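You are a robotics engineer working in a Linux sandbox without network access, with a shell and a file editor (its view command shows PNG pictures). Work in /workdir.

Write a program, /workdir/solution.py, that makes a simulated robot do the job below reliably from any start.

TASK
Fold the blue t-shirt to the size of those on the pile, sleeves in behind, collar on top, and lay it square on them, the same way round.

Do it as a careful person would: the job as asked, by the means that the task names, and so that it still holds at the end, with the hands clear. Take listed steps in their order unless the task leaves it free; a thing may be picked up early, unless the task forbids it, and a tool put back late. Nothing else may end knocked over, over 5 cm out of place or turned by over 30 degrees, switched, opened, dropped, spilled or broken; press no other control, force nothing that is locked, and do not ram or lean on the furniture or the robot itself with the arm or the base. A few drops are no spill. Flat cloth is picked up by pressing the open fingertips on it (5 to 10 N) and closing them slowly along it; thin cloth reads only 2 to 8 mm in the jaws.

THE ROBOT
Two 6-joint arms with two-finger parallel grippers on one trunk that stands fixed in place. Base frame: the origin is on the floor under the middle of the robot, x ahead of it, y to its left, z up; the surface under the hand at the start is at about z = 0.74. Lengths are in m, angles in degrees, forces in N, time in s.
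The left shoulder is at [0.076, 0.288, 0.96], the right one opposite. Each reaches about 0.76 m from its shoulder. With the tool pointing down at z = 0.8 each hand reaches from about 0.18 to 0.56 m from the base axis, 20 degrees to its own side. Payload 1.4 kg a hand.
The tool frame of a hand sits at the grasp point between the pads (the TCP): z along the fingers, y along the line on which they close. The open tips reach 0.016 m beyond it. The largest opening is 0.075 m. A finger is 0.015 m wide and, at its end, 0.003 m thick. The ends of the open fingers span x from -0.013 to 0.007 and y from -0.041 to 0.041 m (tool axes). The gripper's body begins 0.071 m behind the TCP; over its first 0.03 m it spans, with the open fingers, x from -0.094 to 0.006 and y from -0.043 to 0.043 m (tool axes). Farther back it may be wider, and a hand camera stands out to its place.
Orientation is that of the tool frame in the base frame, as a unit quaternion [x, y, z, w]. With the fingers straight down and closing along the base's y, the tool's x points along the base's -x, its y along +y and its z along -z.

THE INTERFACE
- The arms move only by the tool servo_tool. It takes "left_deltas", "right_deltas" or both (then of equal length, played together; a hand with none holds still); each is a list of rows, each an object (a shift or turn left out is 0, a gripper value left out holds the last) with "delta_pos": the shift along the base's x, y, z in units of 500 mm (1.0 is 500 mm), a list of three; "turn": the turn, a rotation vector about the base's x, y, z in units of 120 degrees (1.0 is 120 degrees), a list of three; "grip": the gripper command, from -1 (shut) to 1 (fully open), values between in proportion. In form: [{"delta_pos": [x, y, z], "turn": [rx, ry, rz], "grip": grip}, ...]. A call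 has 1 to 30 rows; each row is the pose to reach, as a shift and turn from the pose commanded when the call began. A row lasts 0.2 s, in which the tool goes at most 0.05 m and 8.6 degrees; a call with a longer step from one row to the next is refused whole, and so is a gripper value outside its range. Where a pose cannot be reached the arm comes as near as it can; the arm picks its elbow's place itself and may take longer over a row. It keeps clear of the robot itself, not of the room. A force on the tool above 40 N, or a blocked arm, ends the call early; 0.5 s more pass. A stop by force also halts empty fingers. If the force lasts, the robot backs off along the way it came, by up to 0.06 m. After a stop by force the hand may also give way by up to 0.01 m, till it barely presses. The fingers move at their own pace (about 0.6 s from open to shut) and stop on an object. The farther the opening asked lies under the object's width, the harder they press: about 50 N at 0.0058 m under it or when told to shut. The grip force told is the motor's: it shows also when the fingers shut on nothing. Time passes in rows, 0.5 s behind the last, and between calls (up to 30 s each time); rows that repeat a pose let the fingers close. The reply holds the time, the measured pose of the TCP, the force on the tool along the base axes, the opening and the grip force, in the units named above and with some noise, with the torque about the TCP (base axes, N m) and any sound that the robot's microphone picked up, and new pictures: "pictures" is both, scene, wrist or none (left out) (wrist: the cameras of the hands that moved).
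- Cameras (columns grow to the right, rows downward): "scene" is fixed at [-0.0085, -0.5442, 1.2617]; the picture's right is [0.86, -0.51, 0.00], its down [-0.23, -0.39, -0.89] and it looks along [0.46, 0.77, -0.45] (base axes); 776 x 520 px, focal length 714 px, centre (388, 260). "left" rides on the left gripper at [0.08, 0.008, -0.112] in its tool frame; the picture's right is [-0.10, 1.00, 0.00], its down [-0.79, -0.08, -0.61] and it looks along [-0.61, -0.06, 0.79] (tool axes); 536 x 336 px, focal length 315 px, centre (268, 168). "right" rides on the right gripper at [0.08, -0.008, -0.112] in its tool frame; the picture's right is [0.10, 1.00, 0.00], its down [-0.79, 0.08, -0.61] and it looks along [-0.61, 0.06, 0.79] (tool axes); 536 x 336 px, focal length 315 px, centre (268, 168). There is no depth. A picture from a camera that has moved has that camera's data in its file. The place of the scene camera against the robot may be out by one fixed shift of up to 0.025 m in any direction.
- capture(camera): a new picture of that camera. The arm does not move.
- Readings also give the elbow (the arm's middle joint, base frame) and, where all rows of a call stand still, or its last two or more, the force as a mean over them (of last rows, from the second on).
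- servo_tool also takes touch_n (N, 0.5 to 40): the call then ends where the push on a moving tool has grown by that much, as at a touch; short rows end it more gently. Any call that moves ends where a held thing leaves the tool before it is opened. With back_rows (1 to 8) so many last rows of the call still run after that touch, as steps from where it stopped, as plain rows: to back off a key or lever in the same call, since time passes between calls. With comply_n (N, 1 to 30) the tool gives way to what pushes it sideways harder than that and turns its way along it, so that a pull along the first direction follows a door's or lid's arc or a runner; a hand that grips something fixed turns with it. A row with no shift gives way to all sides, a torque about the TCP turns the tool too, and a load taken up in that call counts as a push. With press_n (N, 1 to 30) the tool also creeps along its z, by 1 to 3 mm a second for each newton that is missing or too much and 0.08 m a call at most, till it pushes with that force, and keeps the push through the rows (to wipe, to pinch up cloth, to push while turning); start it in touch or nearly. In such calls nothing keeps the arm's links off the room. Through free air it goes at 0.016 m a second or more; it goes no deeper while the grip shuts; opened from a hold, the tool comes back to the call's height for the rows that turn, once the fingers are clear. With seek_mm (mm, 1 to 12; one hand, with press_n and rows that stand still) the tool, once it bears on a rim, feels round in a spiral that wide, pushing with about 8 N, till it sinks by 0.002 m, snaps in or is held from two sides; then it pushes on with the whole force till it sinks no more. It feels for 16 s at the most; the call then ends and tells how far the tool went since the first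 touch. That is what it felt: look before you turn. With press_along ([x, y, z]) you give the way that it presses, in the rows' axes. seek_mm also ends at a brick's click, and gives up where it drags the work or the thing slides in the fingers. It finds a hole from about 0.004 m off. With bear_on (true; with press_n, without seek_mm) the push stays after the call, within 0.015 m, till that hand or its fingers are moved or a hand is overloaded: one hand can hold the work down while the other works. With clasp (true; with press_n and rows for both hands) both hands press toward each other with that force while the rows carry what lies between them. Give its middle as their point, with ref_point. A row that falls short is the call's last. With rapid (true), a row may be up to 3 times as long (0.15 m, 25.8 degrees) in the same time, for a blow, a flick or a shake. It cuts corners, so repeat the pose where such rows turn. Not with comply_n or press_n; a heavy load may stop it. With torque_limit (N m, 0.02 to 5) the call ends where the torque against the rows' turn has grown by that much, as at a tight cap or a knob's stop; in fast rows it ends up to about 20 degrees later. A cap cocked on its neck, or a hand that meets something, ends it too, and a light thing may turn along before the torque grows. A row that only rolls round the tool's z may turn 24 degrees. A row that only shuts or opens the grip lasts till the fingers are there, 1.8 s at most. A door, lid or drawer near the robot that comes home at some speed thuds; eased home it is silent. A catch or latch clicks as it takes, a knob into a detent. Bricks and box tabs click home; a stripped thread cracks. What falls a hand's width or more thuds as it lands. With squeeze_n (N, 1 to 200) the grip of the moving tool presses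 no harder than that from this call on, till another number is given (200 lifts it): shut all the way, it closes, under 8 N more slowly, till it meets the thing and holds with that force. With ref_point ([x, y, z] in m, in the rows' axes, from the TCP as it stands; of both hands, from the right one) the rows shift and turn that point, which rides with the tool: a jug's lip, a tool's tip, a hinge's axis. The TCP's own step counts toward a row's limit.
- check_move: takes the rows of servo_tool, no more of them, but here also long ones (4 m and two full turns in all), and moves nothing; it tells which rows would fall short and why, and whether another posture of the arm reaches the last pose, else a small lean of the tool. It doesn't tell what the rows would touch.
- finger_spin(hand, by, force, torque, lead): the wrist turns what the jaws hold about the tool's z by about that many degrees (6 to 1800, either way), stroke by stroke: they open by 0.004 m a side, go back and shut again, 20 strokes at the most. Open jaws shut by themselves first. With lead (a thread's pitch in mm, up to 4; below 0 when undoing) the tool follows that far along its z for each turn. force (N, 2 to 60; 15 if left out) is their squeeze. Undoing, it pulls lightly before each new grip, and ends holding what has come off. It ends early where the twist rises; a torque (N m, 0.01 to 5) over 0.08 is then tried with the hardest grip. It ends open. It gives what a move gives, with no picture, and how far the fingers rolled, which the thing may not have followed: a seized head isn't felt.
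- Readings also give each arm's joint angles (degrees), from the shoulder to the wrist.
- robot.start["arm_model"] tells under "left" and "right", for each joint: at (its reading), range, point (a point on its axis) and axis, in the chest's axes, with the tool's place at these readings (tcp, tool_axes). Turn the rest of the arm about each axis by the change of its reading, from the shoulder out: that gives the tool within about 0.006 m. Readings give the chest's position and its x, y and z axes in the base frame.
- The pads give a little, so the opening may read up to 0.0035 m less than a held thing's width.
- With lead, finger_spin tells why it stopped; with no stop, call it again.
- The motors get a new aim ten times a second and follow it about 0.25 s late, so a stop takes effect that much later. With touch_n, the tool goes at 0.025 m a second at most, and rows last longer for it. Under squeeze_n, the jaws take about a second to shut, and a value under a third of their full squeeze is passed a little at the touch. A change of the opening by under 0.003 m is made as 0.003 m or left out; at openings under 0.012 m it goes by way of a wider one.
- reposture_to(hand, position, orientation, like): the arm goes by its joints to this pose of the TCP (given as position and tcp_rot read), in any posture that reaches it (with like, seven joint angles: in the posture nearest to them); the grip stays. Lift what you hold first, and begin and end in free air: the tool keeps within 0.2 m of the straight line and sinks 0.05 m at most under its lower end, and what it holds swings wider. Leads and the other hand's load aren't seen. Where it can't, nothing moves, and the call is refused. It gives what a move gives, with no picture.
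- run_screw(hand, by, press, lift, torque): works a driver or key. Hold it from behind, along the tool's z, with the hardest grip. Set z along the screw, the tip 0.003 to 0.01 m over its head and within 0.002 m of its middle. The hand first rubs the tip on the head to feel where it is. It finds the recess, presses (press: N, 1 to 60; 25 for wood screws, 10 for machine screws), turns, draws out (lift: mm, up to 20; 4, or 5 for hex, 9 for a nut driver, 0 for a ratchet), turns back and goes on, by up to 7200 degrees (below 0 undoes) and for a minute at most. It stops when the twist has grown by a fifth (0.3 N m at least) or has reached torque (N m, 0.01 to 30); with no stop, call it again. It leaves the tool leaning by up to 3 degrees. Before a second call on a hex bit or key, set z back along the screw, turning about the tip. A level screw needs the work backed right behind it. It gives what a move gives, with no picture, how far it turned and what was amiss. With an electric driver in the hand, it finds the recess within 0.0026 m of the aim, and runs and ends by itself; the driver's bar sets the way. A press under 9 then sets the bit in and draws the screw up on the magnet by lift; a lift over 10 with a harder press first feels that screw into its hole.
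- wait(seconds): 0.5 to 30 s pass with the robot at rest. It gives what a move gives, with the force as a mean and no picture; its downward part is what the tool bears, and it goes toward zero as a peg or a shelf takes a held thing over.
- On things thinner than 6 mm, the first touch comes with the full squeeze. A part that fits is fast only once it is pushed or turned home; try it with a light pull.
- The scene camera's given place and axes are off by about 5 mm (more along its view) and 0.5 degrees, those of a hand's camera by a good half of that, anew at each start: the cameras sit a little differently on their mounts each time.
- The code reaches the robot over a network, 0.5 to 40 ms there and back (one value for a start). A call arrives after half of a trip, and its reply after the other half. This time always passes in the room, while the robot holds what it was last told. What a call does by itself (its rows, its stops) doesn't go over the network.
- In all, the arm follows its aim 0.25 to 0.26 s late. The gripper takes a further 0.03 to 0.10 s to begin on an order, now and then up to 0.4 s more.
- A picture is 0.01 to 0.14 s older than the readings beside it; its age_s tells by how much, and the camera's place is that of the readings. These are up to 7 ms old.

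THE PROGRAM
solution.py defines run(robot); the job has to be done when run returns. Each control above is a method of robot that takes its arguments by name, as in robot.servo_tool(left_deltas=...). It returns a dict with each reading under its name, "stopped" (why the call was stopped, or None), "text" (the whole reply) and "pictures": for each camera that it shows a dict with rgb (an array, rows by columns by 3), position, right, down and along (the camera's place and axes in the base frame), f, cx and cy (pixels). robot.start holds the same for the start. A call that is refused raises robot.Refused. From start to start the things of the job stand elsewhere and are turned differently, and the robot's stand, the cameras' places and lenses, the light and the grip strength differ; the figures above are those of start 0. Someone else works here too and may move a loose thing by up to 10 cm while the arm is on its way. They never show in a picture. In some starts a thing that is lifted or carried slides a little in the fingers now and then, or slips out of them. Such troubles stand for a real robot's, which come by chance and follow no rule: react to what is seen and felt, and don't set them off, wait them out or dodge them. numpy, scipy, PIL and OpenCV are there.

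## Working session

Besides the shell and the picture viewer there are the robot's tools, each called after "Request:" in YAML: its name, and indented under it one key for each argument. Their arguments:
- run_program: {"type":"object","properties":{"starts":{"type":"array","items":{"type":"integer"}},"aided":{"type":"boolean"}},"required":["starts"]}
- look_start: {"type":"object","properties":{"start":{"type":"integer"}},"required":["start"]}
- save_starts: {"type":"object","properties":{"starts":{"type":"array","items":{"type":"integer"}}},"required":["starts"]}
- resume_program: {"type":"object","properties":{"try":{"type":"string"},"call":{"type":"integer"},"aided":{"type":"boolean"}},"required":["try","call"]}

Start 0 reads:
time_s: 0.0
left_position: [0.3237, 0.0826, 0.9524]
left_tcp_rot: [0.002, 1.0, -0.001, 0.002]
left_wrist_force: [0.8, -0.6, -0.2]
left_wrist_torque: [0.03, 0.04, 0.02]
left_finger_gap: 0.0749
left_grasp_force: 0.0
left_joint angles: [35.3, 23.2, 0.0, 82.8, 73.8, 90.0, 35.1]
left_elbow: [0.161, 0.2281, 1.203]
right_position: [0.3225, -0.2277, 0.9521]
right_tcp_rot: [0.001, 1.0, 0.002, 0.002]
right_wrist_force: [-0.3, 0.1, -0.3]
right_wrist_torque: [0.01, 0.02, 0.01]
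right_finger_gap: 0.0749
right_grasp_force: 0.0
right_joint angles: [13.2, 9.4, 0.0, 100.7, 69.7, 89.8, 13.2]
right_elbow: [0.122, -0.286, 1.22]
chest position: [0.0, 0.0001, 0.96]
chest axes: [[1.0, 0.0, 0.0], [0.0, 1.0, 0.0], [0.0, 0.0, 1.0]]
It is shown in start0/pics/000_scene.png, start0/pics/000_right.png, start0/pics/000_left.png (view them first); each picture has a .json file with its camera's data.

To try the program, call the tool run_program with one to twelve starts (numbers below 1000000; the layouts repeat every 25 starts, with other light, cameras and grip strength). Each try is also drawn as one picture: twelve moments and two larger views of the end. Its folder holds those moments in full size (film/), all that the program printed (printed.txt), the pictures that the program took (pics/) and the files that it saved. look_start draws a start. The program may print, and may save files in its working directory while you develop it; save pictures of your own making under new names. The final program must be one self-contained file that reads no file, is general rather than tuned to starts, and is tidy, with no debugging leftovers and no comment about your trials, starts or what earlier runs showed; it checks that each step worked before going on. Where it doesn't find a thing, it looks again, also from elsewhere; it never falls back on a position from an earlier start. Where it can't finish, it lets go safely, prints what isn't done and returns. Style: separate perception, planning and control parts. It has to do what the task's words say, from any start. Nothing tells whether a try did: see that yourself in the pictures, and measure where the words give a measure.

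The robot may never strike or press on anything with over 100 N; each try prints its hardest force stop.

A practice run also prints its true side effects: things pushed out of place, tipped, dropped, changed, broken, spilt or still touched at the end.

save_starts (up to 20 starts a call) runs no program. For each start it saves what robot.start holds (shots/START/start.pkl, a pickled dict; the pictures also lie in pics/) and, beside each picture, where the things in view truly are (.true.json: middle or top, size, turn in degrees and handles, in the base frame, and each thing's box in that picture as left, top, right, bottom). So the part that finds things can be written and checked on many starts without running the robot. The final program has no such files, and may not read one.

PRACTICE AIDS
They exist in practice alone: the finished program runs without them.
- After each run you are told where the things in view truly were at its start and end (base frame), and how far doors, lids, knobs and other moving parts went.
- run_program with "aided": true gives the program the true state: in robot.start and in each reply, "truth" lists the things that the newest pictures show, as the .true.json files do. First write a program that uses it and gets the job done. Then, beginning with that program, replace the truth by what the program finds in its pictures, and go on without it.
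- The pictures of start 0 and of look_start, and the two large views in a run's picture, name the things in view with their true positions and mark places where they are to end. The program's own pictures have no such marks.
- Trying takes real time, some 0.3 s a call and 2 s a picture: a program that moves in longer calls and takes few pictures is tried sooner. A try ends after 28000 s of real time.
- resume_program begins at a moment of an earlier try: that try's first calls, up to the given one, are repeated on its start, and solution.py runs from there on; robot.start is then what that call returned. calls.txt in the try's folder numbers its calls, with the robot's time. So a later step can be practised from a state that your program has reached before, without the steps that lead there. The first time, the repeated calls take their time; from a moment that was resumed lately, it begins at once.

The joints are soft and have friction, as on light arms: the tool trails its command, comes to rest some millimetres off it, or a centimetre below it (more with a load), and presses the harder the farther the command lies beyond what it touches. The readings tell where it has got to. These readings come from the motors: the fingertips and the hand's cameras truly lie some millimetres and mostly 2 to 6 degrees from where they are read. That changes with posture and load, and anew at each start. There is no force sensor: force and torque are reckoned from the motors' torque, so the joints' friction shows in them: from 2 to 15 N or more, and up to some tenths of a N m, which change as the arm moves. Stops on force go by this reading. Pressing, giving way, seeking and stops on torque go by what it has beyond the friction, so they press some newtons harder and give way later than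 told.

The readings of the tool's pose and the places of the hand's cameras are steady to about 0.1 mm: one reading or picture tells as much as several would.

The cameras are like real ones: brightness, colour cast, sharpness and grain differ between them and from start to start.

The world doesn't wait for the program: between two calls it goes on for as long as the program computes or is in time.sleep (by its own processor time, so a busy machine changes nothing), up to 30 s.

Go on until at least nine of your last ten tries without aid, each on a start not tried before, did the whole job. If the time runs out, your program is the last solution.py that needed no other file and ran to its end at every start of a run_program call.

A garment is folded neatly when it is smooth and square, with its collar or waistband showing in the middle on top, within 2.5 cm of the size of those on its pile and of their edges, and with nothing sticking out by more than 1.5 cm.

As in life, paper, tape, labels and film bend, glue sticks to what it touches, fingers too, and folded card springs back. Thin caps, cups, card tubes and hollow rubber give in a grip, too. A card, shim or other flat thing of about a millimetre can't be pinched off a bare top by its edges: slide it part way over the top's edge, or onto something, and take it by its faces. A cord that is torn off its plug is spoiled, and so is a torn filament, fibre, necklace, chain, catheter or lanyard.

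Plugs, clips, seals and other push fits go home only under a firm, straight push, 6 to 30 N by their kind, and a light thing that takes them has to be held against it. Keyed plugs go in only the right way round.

```bash
cd /workdir; ls -laR . | head -50; cat start0/pics/*.json; nproc; free -g; python3 -c "import cv2, scipy, numpy; print(cv2.__version__, scipy.__version__, numpy.__version__)"
```

```text
.:
total 16
drwxr-xr-x  4 agent agent 4096 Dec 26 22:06 .
drwxr-xr-x 22 root  root  4096 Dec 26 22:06 ..
drwxr-xr-x  2 agent agent 4096 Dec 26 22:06 pics
drwxr-xr-x  3 agent agent 4096 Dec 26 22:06 start0

./pics:
total 8
drwxr-xr-x 2 agent agent 4096 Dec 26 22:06 .
drwxr-xr-x 4 agent agent 4096 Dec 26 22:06 ..

./start0:
total 12
drwxr-xr-x 3 agent agent 4096 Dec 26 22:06 .
drwxr-xr-x 4 agent agent 4096 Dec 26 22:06 ..
drwxr-xr-x 2 agent agent 4096 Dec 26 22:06 pics

./start0/pics:
total 1192
drwxr-xr-x 2 agent agent   4096 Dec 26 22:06 .
drwxr-xr-x 3 agent agent   4096 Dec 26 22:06 ..
-rw-r--r-- 1 agent agent    200 Jan  1  1970 000_left.json
-rw-r--r-- 1 agent agent 257552 Jan  1  1970 000_left.png
-rw-r--r-- 1 agent agent    195 Jan  1  1970 000_right.json
-rw-r--r-- 1 agent agent 311433 Jan  1  1970 000_right.png
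-rw-r--r-- 1 agent agent    199 Jan  1  1970 000_scene.json
-rw-r--r-- 1 agent agent 624696 Jan  1  1970 000_scene.png
{"position": [0.2431, 0.0914, 1.0646], "right": [0.1016, 0.9948, -0.0018], "down": [0.7858, -0.0791, 0.6134], "along": [0.6102, -0.0637, -0.7897], "f": 314.8, "cx": 268.0, "cy": 168.0, "age_s": 0.022}{"position": [0.2418, -0.2357, 1.0623], "right": [-0.0957, 0.9954, 0.0031], "down": [0.7866, 0.0737, 0.6131], "along": [0.61, 0.0612, -0.79], "f": 314.8, "cx": 268.0, "cy": 168.0, "age_s": 0.051}{"position": [-0.0085, -0.5442, 1.2617], "right": [0.8596, -0.5109, 0.0], "down": [-0.2303, -0.3874, -0.8927], "along": [0.4561, 0.7674, -0.4507], "f": 714.3, "cx": 388.0, "cy": 260.0, "age_s": 0.05}2
               total        used        free      shared  buff/cache   available
Mem:               3           0           3           0           0           3
Swap:              0           0           0
4.12.0 1.16.1 2.3.5
```

View /workdir/start0/pics/000_scene.png

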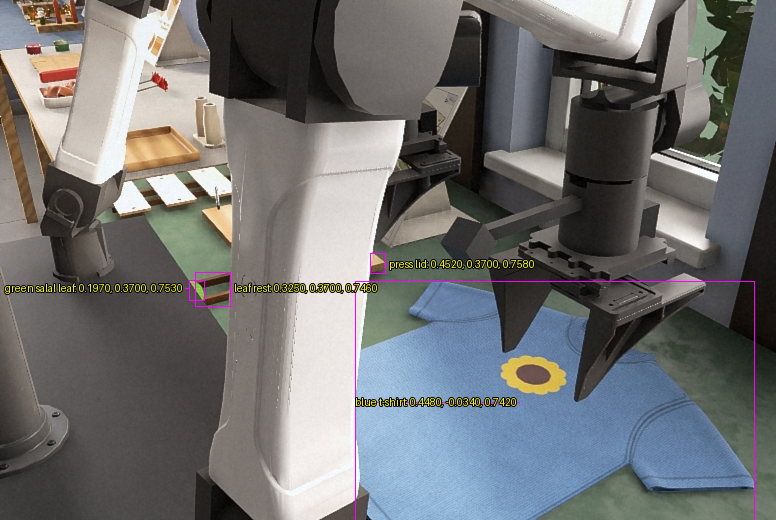

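View /workdir/start0/pics/000_right.png

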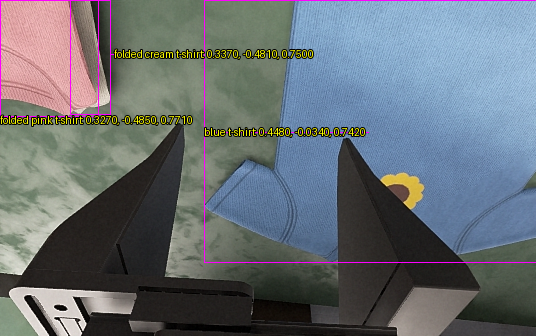

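View /workdir/start0/pics/000_left.png

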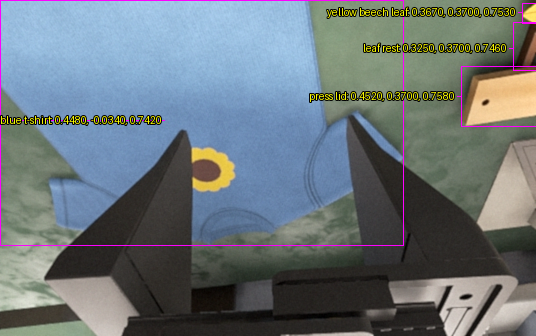

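Request:
save_starts:
  starts: [0,1,2,3,4,5,6,7,8,9,10,11,12]

```text
shots/0: start.pkl, pics/000_scene.true.json, pics/000_right.true.json, pics/000_left.true.json
shots/1: start.pkl, pics/000_scene.true.json, pics/000_right.true.json, pics/000_left.true.json
shots/2: start.pkl, pics/000_scene.true.json, pics/000_right.true.json, pics/000_left.true.json
shots/3: start.pkl, pics/000_scene.true.json, pics/000_right.true.json, pics/000_left.true.json
shots/4: start.pkl, pics/000_scene.true.json, pics/000_right.true.json, pics/000_left.true.json
shots/5: start.pkl, pics/000_scene.true.json, pics/000_right.true.json, pics/000_left.true.json
shots/6: start.pkl, pics/000_scene.true.json, pics/000_right.true.json, pics/000_left.true.json
shots/7: start.pkl, pics/000_scene.true.json, pics/000_right.true.json, pics/000_left.true.json
shots/8: start.pkl, pics/000_scene.true.json, pics/000_right.true.json, pics/000_left.true.json
shots/9: start.pkl, pics/000_scene.true.json, pics/000_right.true.json, pics/000_left.true.json
shots/10: start.pkl, pics/000_scene.true.json, pics/000_right.true.json, pics/000_left.true.json
shots/11: start.pkl, pics/000_scene.true.json, pics/000_right.true.json, pics/000_left.true.json
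shots/12: start.pkl, pics/000_scene.true.json, pics/000_right.true.json, pics/000_left.true.json
```

Request:
look_start:
  start: 1

```text
time_s: 0.0
left_position: [0.3564, 0.1674, 0.9521]
left_tcp_rot: [0.001, 1.0, -0.002, -0.002]
left_wrist_force: [-0.5, 1.3, 0.8]
left_wrist_torque: [-0.02, -0.01, -0.02]
left_finger_gap: 0.075
left_grasp_force: 0.0
left_joint angles: [21.2, 20.9, 0.0, 86.2, 73.1, 89.7, 21.1]
left_elbow: [0.166, 0.2588, 1.2069]
right_position: [0.3145, -0.1107, 0.9763]
right_tcp_rot: [-0.002, 1.0, 0.003, 0.001]
right_wrist_force: [-0.2, -0.9, -0.3]
right_wrist_torque: [0.01, 0.03, -0.01]
right_finger_gap: 0.075
right_grasp_force: 0.0
right_joint angles: [32.3, 17.7, 0.0, 84.9, 77.1, 89.8, 32.1]
right_elbow: [0.1448, -0.2461, 1.2121]
chest position: [-0.0, -0.0, 0.96]
chest axes: [[1.0, 0.0, 0.0], [0.0, 1.0, 0.0], [0.0, 0.0, 1.0]]
pictures: runs/002_start1/pics/000_scene.png, runs/002_start1/pics/000_right.png, runs/002_start1/pics/000_left.png
```

Request:
save_starts:
  starts: [13,14,15,16,17,18,19,20,21,22,23,24]

```text
shots/13: start.pkl, pics/000_scene.true.json, pics/000_right.true.json, pics/000_left.true.json
shots/14: start.pkl, pics/000_scene.true.json, pics/000_right.true.json, pics/000_left.true.json
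shots/15: start.pkl, pics/000_scene.true.json, pics/000_right.true.json, pics/000_left.true.json
shots/16: start.pkl, pics/000_scene.true.json, pics/000_right.true.json, pics/000_left.true.json
shots/17: start.pkl, pics/000_scene.true.json, pics/000_right.true.json, pics/000_left.true.json
shots/18: start.pkl, pics/000_scene.true.json, pics/000_right.true.json, pics/000_left.true.json
shots/19: start.pkl, pics/000_scene.true.json, pics/000_right.true.json, pics/000_left.true.json
shots/20: start.pkl, pics/000_scene.true.json, pics/000_right.true.json, pics/000_left.true.json
shots/21: start.pkl, pics/000_scene.true.json, pics/000_right.true.json, pics/000_left.true.json
shots/22: start.pkl, pics/000_scene.true.json, pics/000_right.true.json, pics/000_left.true.json
shots/23: start.pkl, pics/000_scene.true.json, pics/000_right.true.json, pics/000_left.true.json
shots/24: start.pkl, pics/000_scene.true.json, pics/000_right.true.json, pics/000_left.true.json
```

```bash
cd /workdir; ls -R shots/0; for f in shots/0/pics/*.true.json; do echo $f; cat $f; echo; done; python3 -c "
import pickle,pprint
s=pickle.load(open('shots/0/start.pkl','rb'))
for k,v in s.items():
    if k=='pictures':
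        print(k,{c:list(p.keys()) for c,p in v.items()})
    else: print(k, v)
"
```

```text
shots/0:
pics
start.pkl

shots/0/pics:
000_left.json
000_left.png
000_left.true.json
000_right.json
000_right.png
000_right.true.json
000_scene.json
000_scene.png
000_scene.true.json
shots/0/pics/000_left.true.json
{"time_s": 0.0, "things": [{"name": "blue t-shirt", "centre": [0.448, -0.034, 0.742], "corners": [[0.205, 0.116, 0.742], [0.229, -0.216, 0.742], [0.581, -0.277, 0.743], [0.545, 0.226, 0.743]], "top_z": 0.748, "own_corners": [[0.205, 0.116, 0.742], [0.229, -0.216, 0.742], [0.581, -0.277, 0.743], [0.545, 0.226, 0.743]], "lies_open": 1.0, "neck": [0.65, -0.019, 0.742], "box": [0, 0, 403, 245]}, {"name": "folded pink t-shirt", "centre": [0.327, -0.485, 0.771], "size": [0.189, 0.229, 0.021], "yaw": -89.0, "tilt": 0, "foot_top_z": [0.761, 0.782]}, {"name": "folded cream t-shirt", "centre": [0.337, -0.481, 0.75], "size": [0.189, 0.229, 0.021], "yaw": -91.0, "tilt": 0, "foot_top_z": [0.738, 0.762]}, {"name": "yellow beech leaf", "centre": [0.367, 0.37, 0.753], "size": [0.1, 0.04, 0.002], "yaw": -90.0, "tilt": 0, "foot_top_z": [0.752, 0.753], "box": [522, 3, 536, 23]}, {"name": "leaf rest", "centre": [0.325, 0.37, 0.746], "size": [0.062, 0.32, 0.012], "yaw": -90.0, "tilt": 0, "foot_top_z": [0.74, 0.752], "box": [513, 22, 536, 70]}, {"name": "press lid", "centre": [0.452, 0.37, 0.758], "size": [0.16, 0.056, 0.012], "yaw": -90.0, "tilt": 0, "foot_top_z": [0.752, 0.764], "box": [461, 66, 536, 126]}, {"name": "green salal leaf", "centre": [0.197, 0.37, 0.753], "size": [0.1, 0.04, 0.002], "yaw": -90.0, "tilt": 0, "foot_top_z": [0.752, 0.753]}]}
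shots/0/pics/000_right.true.json
{"time_s": 0.0, "things": [{"name": "blue t-shirt", "centre": [0.448, -0.034, 0.742], "corners": [[0.205, 0.116, 0.742], [0.229, -0.216, 0.742], [0.581, -0.277, 0.743], [0.545, 0.226, 0.743]], "top_z": 0.748, "own_corners": [[0.205, 0.116, 0.742], [0.229, -0.216, 0.742], [0.581, -0.277, 0.743], [0.545, 0.226, 0.743]], "lies_open": 1.0, "neck": [0.65, -0.019, 0.742], "box": [204, 0, 536, 262]}, {"name": "folded pink t-shirt", "centre": [0.327, -0.485, 0.771], "size": [0.189, 0.229, 0.021], "yaw": -89.0, "tilt": 0, "foot_top_z": [0.761, 0.782], "box": [0, 0, 98, 116]}, {"name": "folded cream t-shirt", "centre": [0.337, -0.481, 0.75], "size": [0.189, 0.229, 0.021], "yaw": -91.0, "tilt": 0, "foot_top_z": [0.738, 0.762], "box": [70, 0, 110, 114]}, {"name": "yellow beech leaf", "centre": [0.367, 0.37, 0.753], "size": [0.1, 0.04, 0.002], "yaw": -90.0, "tilt": 0, "foot_top_z": [0.752, 0.753]}, {"name": "leaf rest", "centre": [0.325, 0.37, 0.746], "size": [0.062, 0.32, 0.012], "yaw": -90.0, "tilt": 0, "foot_top_z": [0.74, 0.752]}, {"name": "press lid", "centre": [0.452, 0.37, 0.758], "size": [0.16, 0.056, 0.012], "yaw": -90.0, "tilt": 0, "foot_top_z": [0.752, 0.764]}, {"name": "green salal leaf", "centre": [0.197, 0.37, 0.753], "size": [0.1, 0.04, 0.002], "yaw": -90.0, "tilt": 0, "foot_top_z": [0.752, 0.753]}]}
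shots/0/pics/000_scene.true.json
{"time_s": 0.0, "things": [{"name": "blue t-shirt", "centre": [0.448, -0.034, 0.742], "corners": [[0.205, 0.116, 0.742], [0.229, -0.216, 0.742], [0.581, -0.277, 0.743], [0.545, 0.226, 0.743]], "top_z": 0.748, "own_corners": [[0.205, 0.116, 0.742], [0.229, -0.216, 0.742], [0.581, -0.277, 0.743], [0.545, 0.226, 0.743]], "lies_open": 1.0, "neck": [0.65, -0.019, 0.742], "box": [355, 281, 754, 520]}, {"name": "folded pink t-shirt", "centre": [0.327, -0.485, 0.771], "size": [0.189, 0.229, 0.021], "yaw": -89.0, "tilt": 0, "foot_top_z": [0.761, 0.782]}, {"name": "folded cream t-shirt", "centre": [0.337, -0.481, 0.75], "size": [0.189, 0.229, 0.021], "yaw": -91.0, "tilt": 0, "foot_top_z": [0.738, 0.762]}, {"name": "yellow beech leaf", "centre": [0.367, 0.37, 0.753], "size": [0.1, 0.04, 0.002], "yaw": -90.0, "tilt": 0, "foot_top_z": [0.752, 0.753]}, {"name": "leaf rest", "centre": [0.325, 0.37, 0.746], "size": [0.062, 0.32, 0.012], "yaw": -90.0, "tilt": 0, "foot_top_z": [0.74, 0.752], "box": [195, 272, 230, 306]}, {"name": "press lid", "centre": [0.452, 0.37, 0.758], "size": [0.16, 0.056, 0.012], "yaw": -90.0, "tilt": 0, "foot_top_z": [0.752, 0.764], "box": [370, 253, 385, 273]}, {"name": "green salal leaf", "centre": [0.197, 0.37, 0.753], "size": [0.1, 0.04, 0.002], "yaw": -90.0, "tilt": 0, "foot_top_z": [0.752, 0.753], "box": [189, 280, 204, 300]}]}
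stopped None
text time_s: 0.0
left_position: [0.3237, 0.0826, 0.9524]
left_tcp_rot: [0.002, 1.0, -0.001, 0.002]
left_wrist_force: [0.8, -0.6, -0.2]
left_wrist_torque: [0.03, 0.04, 0.02]
left_finger_gap: 0.0749
left_grasp_force: 0.0
left_joint angles: [35.3, 23.2, 0.0, 82.8, 73.8, 90.0, 35.1]
left_elbow: [0.161, 0.2281, 1.203]
right_position: [0.3225, -0.2277, 0.9521]
right_tcp_rot: [0.001, 1.0, 0.002, 0.002]
right_wrist_force: [-0.3, 0.1, -0.3]
right_wrist_torque: [0.01, 0.02, 0.01]
right_finger_gap: 0.0749
right_grasp_force: 0.0
right_joint angles: [13.2, 9.4, 0.0, 100.7, 69.7, 89.8, 13.2]
right_elbow: [0.122, -0.286, 1.22]
chest position: [0.0, 0.0001, 0.96]
chest axes: [[1.0, 0.0, 0.0], [0.0, 1.0, 0.0], [0.0, 0.0, 1.0]]
time_s 0.0
left_position [0.3237, 0.0826, 0.9524]
left_tcp_rot [0.002, 1.0, -0.001, 0.002]
left_wrist_force [0.8, -0.6, -0.2]
left_wrist_torque [0.03, 0.04, 0.02]
left_finger_gap 0.0749
left_grasp_force 0.0
left_joint angles [35.3, 23.2, 0.0, 82.8, 73.8, 90.0, 35.1]
left_elbow [0.161, 0.2281, 1.203]
right_position [0.3225, -0.2277, 0.9521]
right_tcp_rot [0.001, 1.0, 0.002, 0.002]
right_wrist_force [-0.3, 0.1, -0.3]
right_wrist_torque [0.01, 0.02, 0.01]
right_finger_gap 0.0749
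right_grasp_force 0.0
right_joint angles [13.2, 9.4, 0.0, 100.7, 69.7, 89.8, 13.2]
right_elbow [0.122, -0.286, 1.22]
chest position [0.0, 0.0001, 0.96]
chest axes [[1.0, 0.0, 0.0], [0.0, 1.0, 0.0], [0.0, 0.0, 1.0]]
pictures {'scene': ['position', 'right', 'down', 'along', 'f', 'cx', 'cy', 'age_s', 'rgb'], 'right': ['position', 'right', 'down', 'along', 'f', 'cx', 'cy', 'age_s', 'rgb'], 'left': ['position', 'right', 'down', 'along', 'f', 'cx', 'cy', 'age_s', 'rgb']}
arm_model {'left': {'at': [35.31, 23.17, 0.0, 82.8, 73.79, 90.04, 35.13], 'range': [[-148.0, 173.0], [-88.0, 118.0], [0.0, 0.0], [2.0, 175.0], [-88.0, 88.0], [2.0, 178.0], [-118.0, 118.0]], 'point': [[0.06, 0.3, -0.0409], [0.0763, 0.2884, 0.0], [0.0763, 0.2884, 0.0], [0.1611, 0.2284, 0.2427], [0.3668, 0.0827, 0.233], [0.3993, 0.0597, 0.1592], [0.3672, 0.0825, 0.1237]], 'axis': [[0.0, 0.0, -1.0], [0.5779, 0.8161, 0.0], [0.0, 0.0, 0.0], [0.5779, 0.8161, 0.0], [0.5779, 0.8161, 0.0], [0.8161, -0.5779, 0.0042], [-0.0039, 0.0018, 1.0]], 'slides': [False, False, False, False, False, False, False], 'tcp': [0.3237, 0.0824, -0.0075], 'tool_axes': [[-1.0, 0.0031, -0.0039], [0.0031, 1.0, -0.0018], [0.0039, -0.0018, -1.0]]}, 'right': {'at': [13.17, 9.43, 0.0, 100.65, 69.69, 89.83, 13.23], 'range': [[-148.0, 173.0], [-88.0, 118.0], [0.0, 0.0], [2.0, 175.0], [-88.0, 88.0], [2.0, 178.0], [-118.0, 118.0]], 'point': [[0.06, -0.3, -0.0409], [0.0795, -0.2954, 0.0], [0.0795, -0.2954, 0.0], [0.1216, -0.2856, 0.2604], [0.3657, -0.2284, 0.2327], [0.4044, -0.2194, 0.1588], [0.3661, -0.2282, 0.1234]], 'axis': [[0.0, 0.0, 1.0], [-0.2279, 0.9737, 0.0], [0.0, 0.0, 0.0], [-0.2279, 0.9737, 0.0], [-0.2279, 0.9737, 0.0], [-0.9737, -0.2279, -0.004], [0.0033, 0.0038, -1.0]], 'slides': [False, False, False, False, False, False, False], 'tcp': [0.3225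, -0.2277, -0.0078], 'tool_axes': [[-1.0, 0.001, -0.0033], [0.001, 1.0, 0.0038], [0.0033, 0.0038, -1.0]]}}
```

```bash
cd /workdir; python3 -c "
import json,pickle,numpy as np
for i in range(25):
    t=json.load(open(f'shots/{i}/pics/000_scene.true.json'))['things']
    s=pickle.load(open(f'shots/{i}/start.pkl','rb'))
    print('---',i, s['left_position'], s['right_position'], s['pictures']['scene']['position'],s['pictures']['scene']['along'], s['chest position'])
    for o in t:
        if 'corners' in o:
            c=np.array(o['corners'])[:,:2]
            hem=(c[0]+c[1])/2; n=np.array(o['neck'][:2])
            d=n-hem
            print('  ',o['name'],o['centre'],'hemW %.3f span %.3f len %.3f ang %.1f'%(np.linalg.norm(c[0]-c[1]),np.linalg.norm(c[2]-c[3]),np.linalg.norm(d),np.degrees(np.arctan2(d[1],d[0]))),'hem',hem.round(3),'neck',o['neck'])
        elif 'fold' in o['name']:
            print('  ',o['name'],o['centre'],o['size'],o['yaw'])
        else: print('        ',o['name'],o['centre'],o.get('size'))
"
```

```text
--- 0 [0.3237, 0.0826, 0.9524] [0.3225, -0.2277, 0.9521] [-0.0085 -0.5442  1.2617] [ 0.4561  0.7674 -0.4507] [0.0, 0.0001, 0.96]
   blue t-shirt [0.448, -0.034, 0.742] hemW 0.333 span 0.504 len 0.434 ang 4.1 hem [ 0.217 -0.05 ] neck [0.65, -0.019, 0.742]
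   folded pink t-shirt [0.327, -0.485, 0.771] [0.189, 0.229, 0.021] -89.0
   folded cream t-shirt [0.337, -0.481, 0.75] [0.189, 0.229, 0.021] -91.0
         yellow beech leaf [0.367, 0.37, 0.753] [0.1, 0.04, 0.002]
         leaf rest [0.325, 0.37, 0.746] [0.062, 0.32, 0.012]
         press lid [0.452, 0.37, 0.758] [0.16, 0.056, 0.012]
         green salal leaf [0.197, 0.37, 0.753] [0.1, 0.04, 0.002]
--- 1 [0.3564, 0.1674, 0.9521] [0.3145, -0.1107, 0.9763] [ 0.5184 -0.4247  1.3614] [-0.2836  0.6776 -0.6785] [-0.0, -0.0, 0.96]
   blue t-shirt [0.505, 0.049, 0.742] hemW 0.333 span 0.504 len 0.434 ang 10.7 hem [0.277 0.007] neck [0.704, 0.087, 0.742]
   folded pink t-shirt [0.377, -0.385, 0.771] [0.189, 0.229, 0.021] -89.0
   folded cream t-shirt [0.387, -0.381, 0.75] [0.189, 0.229, 0.021] -91.0
         yellow beech leaf [0.417, 0.47, 0.753] [0.1, 0.04, 0.002]
         leaf rest [0.375, 0.47, 0.746] [0.062, 0.32, 0.012]
         press lid [0.502, 0.47, 0.758] [0.16, 0.056, 0.012]
--- 2 [0.3437, 0.1952, 0.9734] [0.3205, -0.0946, 0.9522] [0.7839 0.1975 1.3188] [-0.7464 -0.1652 -0.6447] [0.0, 0.0001, 0.9599]
   blue t-shirt [0.449, 0.069, 0.742] hemW 0.332 span 0.504 len 0.435 ang 1.8 hem [0.218 0.062] neck [0.652, 0.076, 0.742]
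   folded pink t-shirt [0.327, -0.385, 0.771] [0.189, 0.229, 0.021] -89.0
   folded cream t-shirt [0.337, -0.381, 0.75] [0.189, 0.229, 0.021] -91.0
         yellow beech leaf [0.367, 0.47, 0.753] [0.1, 0.04, 0.002]
         red oak leaf [0.282, 0.47, 0.753] [0.1, 0.039, 0.002]
         leaf rest [0.324, 0.47, 0.746] [0.062, 0.32, 0.012]
         press lid [0.452, 0.47, 0.758] [0.16, 0.056, 0.012]
         green salal leaf [0.197, 0.47, 0.753] [0.1, 0.04, 0.002]
--- 3 [0.2812, 0.1767, 0.9982] [0.3162, -0.1047, 0.9523] [0.238  0.4836 1.3905] [ 0.1437 -0.6862 -0.713 ] [0.0001, 0.0, 0.9601]
   blue t-shirt [0.513, 0.104, 0.742] hemW 0.333 span 0.505 len 0.434 ang 24.6 hem [0.302 0.008] neck [0.697, 0.188, 0.742]
   folded pink t-shirt [0.377, -0.335, 0.771] [0.189, 0.229, 0.021] -89.0
   folded cream t-shirt [0.387, -0.331, 0.75] [0.189, 0.229, 0.021] -91.0
--- 4 [0.2631, 0.0689, 0.974] [0.2884, -0.1672, 1.0005] [0.6026 0.3385 1.3371] [-0.4875 -0.543  -0.6837] [-0.0001, 0.0, 0.96]
   blue t-shirt [0.426, 0.023, 0.742] hemW 0.333 span 0.505 len 0.435 ang 0.1 hem [0.194 0.023] neck [0.629, 0.023, 0.742]
   folded pink t-shirt [0.327, -0.435, 0.771] [0.189, 0.229, 0.021] -89.0
   folded cream t-shirt [0.337, -0.431, 0.75] [0.189, 0.229, 0.021] -91.0
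         leaf rest [0.325, 0.42, 0.746] [0.062, 0.32, 0.012]
         yellow beech leaf [0.367, 0.42, 0.753] [0.1, 0.04, 0.002]
--- 5 [0.3062, 0.1327, 1.0069] [0.2634, -0.0658, 0.9819] [0.6326 0.4252 1.2856] [-0.5271 -0.6116 -0.5899] [-0.0001, -0.0, 0.9603]
   blue t-shirt [0.42, 0.041, 0.742] hemW 0.357 span 0.357 len 0.335 ang 36.7 hem [ 0.355 -0.166] neck [0.623, 0.034, 0.742]
   folded pink t-shirt [0.327, -0.385, 0.771] [0.189, 0.229, 0.021] -89.0
   folded cream t-shirt [0.337, -0.381, 0.75] [0.189, 0.229, 0.021] -91.0
         leaf rest [0.324, 0.47, 0.746] [0.062, 0.32, 0.012]
         press lid [0.452, 0.47, 0.758] [0.16, 0.056, 0.012]
--- 6 [0.3371, 0.2035, 0.9517] [0.2521, -0.1027, 1.014] [ 0.1011 -0.4687  1.2264] [ 0.3533  0.8294 -0.4329] [-0.0, -0.0002, 0.9599]
   blue t-shirt [0.478, 0.039, 0.742] hemW 0.357 span 0.357 len 0.335 ang 30.9 hem [ 0.392 -0.16 ] neck [0.679, 0.012, 0.742]
         red oak leaf [0.332, 0.47, 0.753] [0.1, 0.039, 0.002]
         leaf rest [0.374, 0.47, 0.746] [0.062, 0.32, 0.012]
         yellow beech leaf [0.417, 0.47, 0.753] [0.1, 0.04, 0.002]
         green salal leaf [0.247, 0.47, 0.753] [0.1, 0.04, 0.002]
         press lid [0.502, 0.47, 0.758] [0.16, 0.056, 0.012]
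   folded pink t-shirt [0.377, -0.385, 0.771] [0.189, 0.229, 0.021] -89.0
   folded cream t-shirt [0.387, -0.38, 0.75] [0.189, 0.229, 0.021] -91.0
--- 7 [0.2595, 0.0833, 1.0148] [0.3472, -0.1858, 0.952] [0.7807 0.0265 1.3476] [-0.7199 -0.1352 -0.6808] [0.0003, -0.0, 0.9599]
   blue t-shirt [0.431, -0.103, 0.742] hemW 0.333 span 0.504 len 0.435 ang 6.5 hem [ 0.201 -0.13 ] neck [0.633, -0.08, 0.742]
   folded pink t-shirt [0.377, -0.485, 0.771] [0.189, 0.229, 0.021] -89.0
   folded cream t-shirt [0.387, -0.481, 0.75] [0.189, 0.229, 0.021] -91.0
         green salal leaf [0.247, 0.37, 0.753] [0.1, 0.04, 0.002]
         red oak leaf [0.332, 0.37, 0.753] [0.1, 0.039, 0.002]
         leaf rest [0.375, 0.37, 0.746] [0.062, 0.32, 0.012]
         yellow beech leaf [0.417, 0.37, 0.753] [0.1, 0.04, 0.002]
         press lid [0.502, 0.37, 0.758] [0.16, 0.056, 0.012]
--- 8 [0.3179, 0.1009, 0.9524] [0.3472, -0.1868, 0.9519] [0.8259 0.2138 1.227 ] [-0.7518 -0.3751 -0.5423] [0.0, 0.0002, 0.9599]
   blue t-shirt [0.45, 0.031, 0.742] hemW 0.332 span 0.504 len 0.435 ang 10.4 hem [ 0.222 -0.01 ] neck [0.65, 0.068, 0.742]
   folded pink t-shirt [0.377, -0.435, 0.771] [0.189, 0.229, 0.021] -89.0
   folded cream t-shirt [0.387, -0.431, 0.75] [0.189, 0.229, 0.021] -91.0
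         leaf rest [0.375, 0.42, 0.746] [0.062, 0.32, 0.012]
         yellow beech leaf [0.417, 0.42, 0.753] [0.1, 0.04, 0.002]
         press lid [0.502, 0.42, 0.758] [0.16, 0.056, 0.012]
--- 9 [0.3437, 0.1947, 0.9524] [0.3208, -0.0884, 0.9522] [0.8028 0.2895 1.2791] [-0.7478 -0.2883 -0.598 ] [0.0001, 0.0001, 0.9602]
   blue t-shirt [0.457, 0.112, 0.742] hemW 0.333 span 0.506 len 0.435 ang 2.6 hem [0.226 0.102] neck [0.66, 0.121, 0.742]
   folded pink t-shirt [0.377, -0.335, 0.771] [0.189, 0.229, 0.021] -89.0
   folded cream t-shirt [0.387, -0.331, 0.75] [0.189, 0.229, 0.021] -91.0
         leaf rest [0.375, 0.52, 0.746] [0.062, 0.32, 0.012]
         press lid [0.502, 0.52, 0.758] [0.16, 0.056, 0.012]
--- 10 [0.2991, 0.1485, 0.9937] [0.3106, -0.1202, 0.9524] [0.6503 0.4194 1.309 ] [-0.3936 -0.6689 -0.6306] [0.0001, -0.0001, 0.9599]
   blue t-shirt [0.473, 0.036, 0.742] hemW 0.333 span 0.504 len 0.435 ang 8.5 hem [0.244 0.002] neck [0.674, 0.066, 0.742]
   folded pink t-shirt [0.327, -0.385, 0.771] [0.189, 0.229, 0.021] -89.0
   folded cream t-shirt [0.337, -0.381, 0.75] [0.189, 0.229, 0.021] -91.0
         yellow beech leaf [0.367, 0.47, 0.753] [0.1, 0.04, 0.002]
         leaf rest [0.325, 0.47, 0.746] [0.062, 0.32, 0.012]
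         press lid [0.452, 0.47, 0.758] [0.16, 0.056, 0.012]
--- 11 [0.2576, 0.0889, 1.02] [0.3131, -0.1174, 0.9523] [0.354  0.5033 1.3101] [-0.0471 -0.8132 -0.5801] [-0.0001, -0.0, 0.9601]
   blue t-shirt [0.501, -0.017, 0.742] hemW 0.332 span 0.504 len 0.435 ang 8.3 hem [ 0.272 -0.05 ] neck [0.702, 0.012, 0.742]
   folded pink t-shirt [0.377, -0.435, 0.771] [0.189, 0.229, 0.021] -89.0
   folded cream t-shirt [0.387, -0.43, 0.75] [0.189, 0.229, 0.021] -91.0
         red oak leaf [0.332, 0.42, 0.753] [0.1, 0.039, 0.002]
         leaf rest [0.374, 0.42, 0.746] [0.062, 0.32, 0.012]
--- 12 [0.2565, 0.0938, 1.0037] [0.347, -0.1883, 0.952] [0.5385 0.323  1.3744] [-0.42   -0.5449 -0.7257] [0.0002, 0.0002, 0.9599]
   blue t-shirt [0.417, -0.05, 0.742] hemW 0.333 span 0.505 len 0.434 ang 4.6 hem [ 0.186 -0.069] neck [0.619, -0.034, 0.742]
   folded pink t-shirt [0.327, -0.435, 0.771] [0.189, 0.229, 0.021] -89.0
   folded cream t-shirt [0.337, -0.431, 0.75] [0.189, 0.229, 0.021] -91.0
         red oak leaf [0.282, 0.42, 0.753] [0.1, 0.039, 0.002]
         leaf rest [0.325, 0.42, 0.746] [0.062, 0.32, 0.012]
         yellow beech leaf [0.367, 0.42, 0.753] [0.1, 0.04, 0.002]
         press lid [0.452, 0.42, 0.758] [0.16, 0.056, 0.012]
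--- 13 [0.296, 0.1555, 0.9724] [0.3147, -0.1121, 0.9519] [0.8669 0.2167 1.2776] [-0.7638 -0.2487 -0.5956] [0.0, 0.0001, 0.9599]
   blue t-shirt [0.505, 0.073, 0.742] hemW 0.332 span 0.505 len 0.435 ang 8.1 hem [0.275 0.04 ] neck [0.706, 0.102, 0.742]
   folded pink t-shirt [0.427, -0.385, 0.771] [0.189, 0.229, 0.021] -89.0
   folded cream t-shirt [0.437, -0.38, 0.75] [0.189, 0.229, 0.021] -91.0
         green salal leaf [0.297, 0.47, 0.753] [0.1, 0.04, 0.002]
         red oak leaf [0.382, 0.47, 0.753] [0.1, 0.039, 0.002]
         leaf rest [0.424, 0.47, 0.746] [0.062, 0.32, 0.012]
         yellow beech leaf [0.467, 0.47, 0.753] [0.1, 0.04, 0.002]
--- 14 [0.3367, 0.2096, 0.952] [0.3109, -0.1206, 0.9524] [ 0.8731 -0.2788  1.7169] [-0.485   0.3229 -0.8127] [0.0002, -0.0002, 0.9598]
   blue t-shirt [0.524, 0.033, 0.742] hemW 0.356 span 0.357 len 0.335 ang 36.8 hem [ 0.458 -0.174] neck [0.727, 0.026, 0.742]
         red oak leaf [0.382, 0.47, 0.753] [0.1, 0.039, 0.002]
         green salal leaf [0.297, 0.47, 0.753] [0.1, 0.04, 0.002]
   folded pink t-shirt [0.427, -0.385, 0.771] [0.189, 0.229, 0.021] -89.0
         leaf rest [0.425, 0.47, 0.746] [0.062, 0.32, 0.012]
   folded cream t-shirt [0.437, -0.381, 0.75] [0.189, 0.229, 0.021] -91.0
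         yellow beech leaf [0.467, 0.47, 0.753] [0.1, 0.04, 0.002]
         press lid [0.552, 0.47, 0.758] [0.16, 0.056, 0.012]
--- 15 [0.273, 0.0206, 0.977] [0.3443, -0.3316, 0.9732] [ 0.7523 -0.4432  1.2721] [-0.717   0.4073 -0.5657] [-0.0, -0.0001, 0.9601]
   blue t-shirt [0.445, -0.135, 0.742] hemW 0.333 span 0.505 len 0.434 ang 11.2 hem [ 0.218 -0.18 ] neck [0.644, -0.095, 0.742]
   folded pink t-shirt [0.327, -0.535, 0.771] [0.189, 0.229, 0.021] -89.0
   folded cream t-shirt [0.337, -0.531, 0.75] [0.189, 0.229, 0.021] -91.0
         red oak leaf [0.282, 0.32, 0.753] [0.1, 0.039, 0.002]
         leaf rest [0.325, 0.32, 0.746] [0.062, 0.32, 0.012]
         yellow beech leaf [0.367, 0.32, 0.753] [0.1, 0.04, 0.002]
         green salal leaf [0.197, 0.32, 0.753] [0.1, 0.04, 0.002]
         press lid [0.452, 0.32, 0.758] [0.16, 0.056, 0.012]
--- 16 [0.3302, 0.2176, 0.98] [0.3196, -0.0961, 0.9733] [ 0.6695 -0.1201  1.4119] [-0.5827  0.2716 -0.766 ] [-0.0001, -0.0001, 0.9599]
   blue t-shirt [0.44, 0.1, 0.742] hemW 0.333 span 0.504 len 0.434 ang 19.2 hem [0.221 0.024] neck [0.631, 0.167, 0.742]
   folded pink t-shirt [0.327, -0.335, 0.771] [0.189, 0.229, 0.021] -89.0
   folded cream t-shirt [0.337, -0.331, 0.75] [0.189, 0.229, 0.021] -91.0
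         red oak leaf [0.282, 0.52, 0.753] [0.1, 0.039, 0.002]
         yellow beech leaf [0.367, 0.52, 0.753] [0.1, 0.04, 0.002]
         leaf rest [0.324, 0.52, 0.746] [0.062, 0.32, 0.012]
         press lid [0.452, 0.52, 0.758] [0.16, 0.056, 0.012]
--- 17 [0.323, 0.0831, 0.9525] [0.3446, -0.1865, 0.9524] [ 0.6966 -0.8193  1.4482] [-0.354   0.7576 -0.5484] [-0.0, -0.0001, 0.9602]
   blue t-shirt [0.495, -0.076, 0.742] hemW 0.332 span 0.505 len 0.434 ang 13.5 hem [ 0.27 -0.13] neck [0.692, -0.028, 0.742]
         red oak leaf [0.332, 0.37, 0.753] [0.1, 0.039, 0.002]
         leaf rest [0.375, 0.37, 0.746] [0.062, 0.32, 0.012]
   folded pink t-shirt [0.377, -0.485, 0.771] [0.189, 0.229, 0.021] -89.0
         green salal leaf [0.247, 0.37, 0.753] [0.1, 0.04, 0.002]
         yellow beech leaf [0.417, 0.37, 0.753] [0.1, 0.04, 0.002]
   folded cream t-shirt [0.387, -0.481, 0.75] [0.189, 0.229, 0.021] -91.0
         press lid [0.502, 0.37, 0.758] [0.16, 0.056, 0.012]
--- 18 [0.3319, 0.2144, 0.9932] [0.3088, -0.1255, 0.9936] [0.7364 0.0648 1.3976] [-0.6503 -0.0848 -0.755 ] [-0.0, 0.0001, 0.9602]
   blue t-shirt [0.444, -0.001, 0.742] hemW 0.333 span 0.504 len 0.435 ang 9.8 hem [ 0.216 -0.04 ] neck [0.644, 0.034, 0.742]
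   folded pink t-shirt [0.377, -0.385, 0.771] [0.189, 0.229, 0.021] -89.0
         red oak leaf [0.332, 0.47, 0.753] [0.1, 0.039, 0.002]
   folded cream t-shirt [0.387, -0.38, 0.75] [0.189, 0.229, 0.021] -91.0
         leaf rest [0.374, 0.47, 0.746] [0.062, 0.32, 0.012]
         yellow beech leaf [0.417, 0.47, 0.753] [0.1, 0.04, 0.002]
         press lid [0.502, 0.47, 0.758] [0.16, 0.056, 0.012]
--- 19 [0.3198, 0.1002, 0.9522] [0.3311, -0.2099, 0.9901] [ 0.5873 -0.5383  1.2295] [-0.4091  0.77   -0.4897] [0.0002, 0.0, 0.96]
   blue t-shirt [0.451, -0.012, 0.742] hemW 0.333 span 0.504 len 0.434 ang 7.7 hem [ 0.222 -0.043] neck [0.652, 0.015, 0.742]
         red oak leaf [0.332, 0.37, 0.753] [0.1, 0.039, 0.002]
         leaf rest [0.375, 0.37, 0.746] [0.062, 0.32, 0.012]
         green salal leaf [0.247, 0.37, 0.753] [0.1, 0.04, 0.002]
         yellow beech leaf [0.417, 0.37, 0.753] [0.1, 0.04, 0.002]
   folded pink t-shirt [0.377, -0.485, 0.771] [0.189, 0.229, 0.021] -89.0
   folded cream t-shirt [0.387, -0.481, 0.75] [0.189, 0.229, 0.021] -91.0
         press lid [0.502, 0.37, 0.758] [0.16, 0.056, 0.012]
--- 20 [0.3171, 0.1023, 0.9523] [0.364, -0.2339, 0.952] [-0.1461 -0.3576  1.3023] [ 0.6786  0.5256 -0.513 ] [-0.0001, -0.0001, 0.9601]
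   blue t-shirt [0.415, -0.062, 0.742] hemW 0.333 span 0.505 len 0.435 ang 0.6 hem [ 0.184 -0.064] neck [0.618, -0.06, 0.742]
   folded pink t-shirt [0.327, -0.485, 0.771] [0.189, 0.229, 0.021] -89.0
   folded cream t-shirt [0.337, -0.481, 0.75] [0.189, 0.229, 0.021] -91.0
         red oak leaf [0.282, 0.37, 0.753] [0.1, 0.039, 0.002]
         yellow beech leaf [0.367, 0.37, 0.753] [0.1, 0.04, 0.002]
         leaf rest [0.325, 0.37, 0.746] [0.062, 0.32, 0.012]
         press lid [0.452, 0.37, 0.758] [0.16, 0.056, 0.012]
--- 21 [0.3102, 0.1261, 0.952] [0.3493, -0.181, 0.9521] [ 0.1031 -0.5361  1.2822] [ 0.3725  0.7866 -0.4925] [0.0001, 0.0001, 0.9599]
   blue t-shirt [0.451, -0.008, 0.742] hemW 0.357 span 0.357 len 0.335 ang 35.6 hem [ 0.382 -0.214] neck [0.654, -0.019, 0.742]
   folded pink t-shirt [0.327, -0.435, 0.771] [0.189, 0.229, 0.021] -89.0
   folded cream t-shirt [0.337, -0.431, 0.75] [0.189, 0.229, 0.021] -91.0
         yellow beech leaf [0.367, 0.42, 0.753] [0.1, 0.04, 0.002]
         leaf rest [0.325, 0.42, 0.746] [0.062, 0.32, 0.012]
         press lid [0.452, 0.42, 0.758] [0.16, 0.056, 0.012]
--- 22 [0.3163, 0.1041, 0.9523] [0.2986, -0.1471, 1.0101] [ 0.3449 -0.5644  1.2467] [-0.0377  0.8631 -0.5036] [0.0001, 0.0, 0.96]
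   blue t-shirt [0.441, -0.043, 0.742] hemW 0.333 span 0.504 len 0.434 ang 7.9 hem [ 0.212 -0.075] neck [0.642, -0.015, 0.742]
         leaf rest [0.374, 0.42, 0.746] [0.062, 0.32, 0.012]
   folded pink t-shirt [0.377, -0.435, 0.771] [0.189, 0.229, 0.021] -89.0
         yellow beech leaf [0.417, 0.42, 0.753] [0.1, 0.04, 0.002]
   folded cream t-shirt [0.387, -0.43, 0.75] [0.189, 0.229, 0.021] -91.0
         press lid [0.502, 0.42, 0.758] [0.16, 0.056, 0.012]
--- 23 [0.307, 0.1324, 0.9519] [0.2996, -0.148, 0.9795] [ 0.6664 -0.1577  1.4265] [-0.5766  0.2391 -0.7813] [0.0, -0.0, 0.96]
   blue t-shirt [0.439, 0.028, 0.742] hemW 0.333 span 0.504 len 0.434 ang 14.4 hem [ 0.214 -0.03 ] neck [0.635, 0.078, 0.742]
         red oak leaf [0.282, 0.42, 0.753] [0.1, 0.039, 0.002]
   folded pink t-shirt [0.327, -0.435, 0.771] [0.189, 0.229, 0.021] -89.0
         yellow beech leaf [0.367, 0.42, 0.753] [0.1, 0.04, 0.002]
         leaf rest [0.325, 0.42, 0.746] [0.062, 0.32, 0.012]
   folded cream t-shirt [0.337, -0.431, 0.75] [0.189, 0.229, 0.021] -91.0
         green salal leaf [0.197, 0.42, 0.753] [0.1, 0.04, 0.002]
         press lid [0.452, 0.42, 0.758] [0.16, 0.056, 0.012]
--- 24 [0.3184, 0.1011, 0.9519] [0.3125, -0.2404, 0.9524] [0.5894 0.3759 1.3003] [-0.4528 -0.648  -0.6124] [-0.0, -0.0003, 0.96]
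   blue t-shirt [0.466, -0.068, 0.742] hemW 0.356 span 0.357 len 0.335 ang 33.2 hem [ 0.388 -0.27 ] neck [0.668, -0.087, 0.742]
   folded pink t-shirt [0.327, -0.485, 0.771] [0.189, 0.229, 0.021] -89.0
   folded cream t-shirt [0.337, -0.481, 0.75] [0.189, 0.229, 0.021] -91.0
         yellow beech leaf [0.367, 0.37, 0.753] [0.1, 0.04, 0.002]
         leaf rest [0.325, 0.37, 0.746] [0.062, 0.32, 0.012]
         press lid [0.452, 0.37, 0.758] [0.16, 0.056, 0.012]
```

```bash
cd /workdir; mkdir -p v; python3 -c "
from PIL import Image
for g in range(5):
    W=Image.new('RGB',(3*536,5*336))
    for k in range(5):
        i=g*5+k
        W.paste(Image.open(f'shots/{i}/pics/000_scene.png').resize((501,336)),(0,k*336))
        W.paste(Image.open(f'shots/{i}/pics/000_left.png').rotate(180),(536,k*336))
        W.paste(Image.open(f'shots/{i}/pics/000_right.png').rotate(180),(2*536,k*336))
    W.save(f'v/m{g}.png')
"
```

```text
(no output)
```

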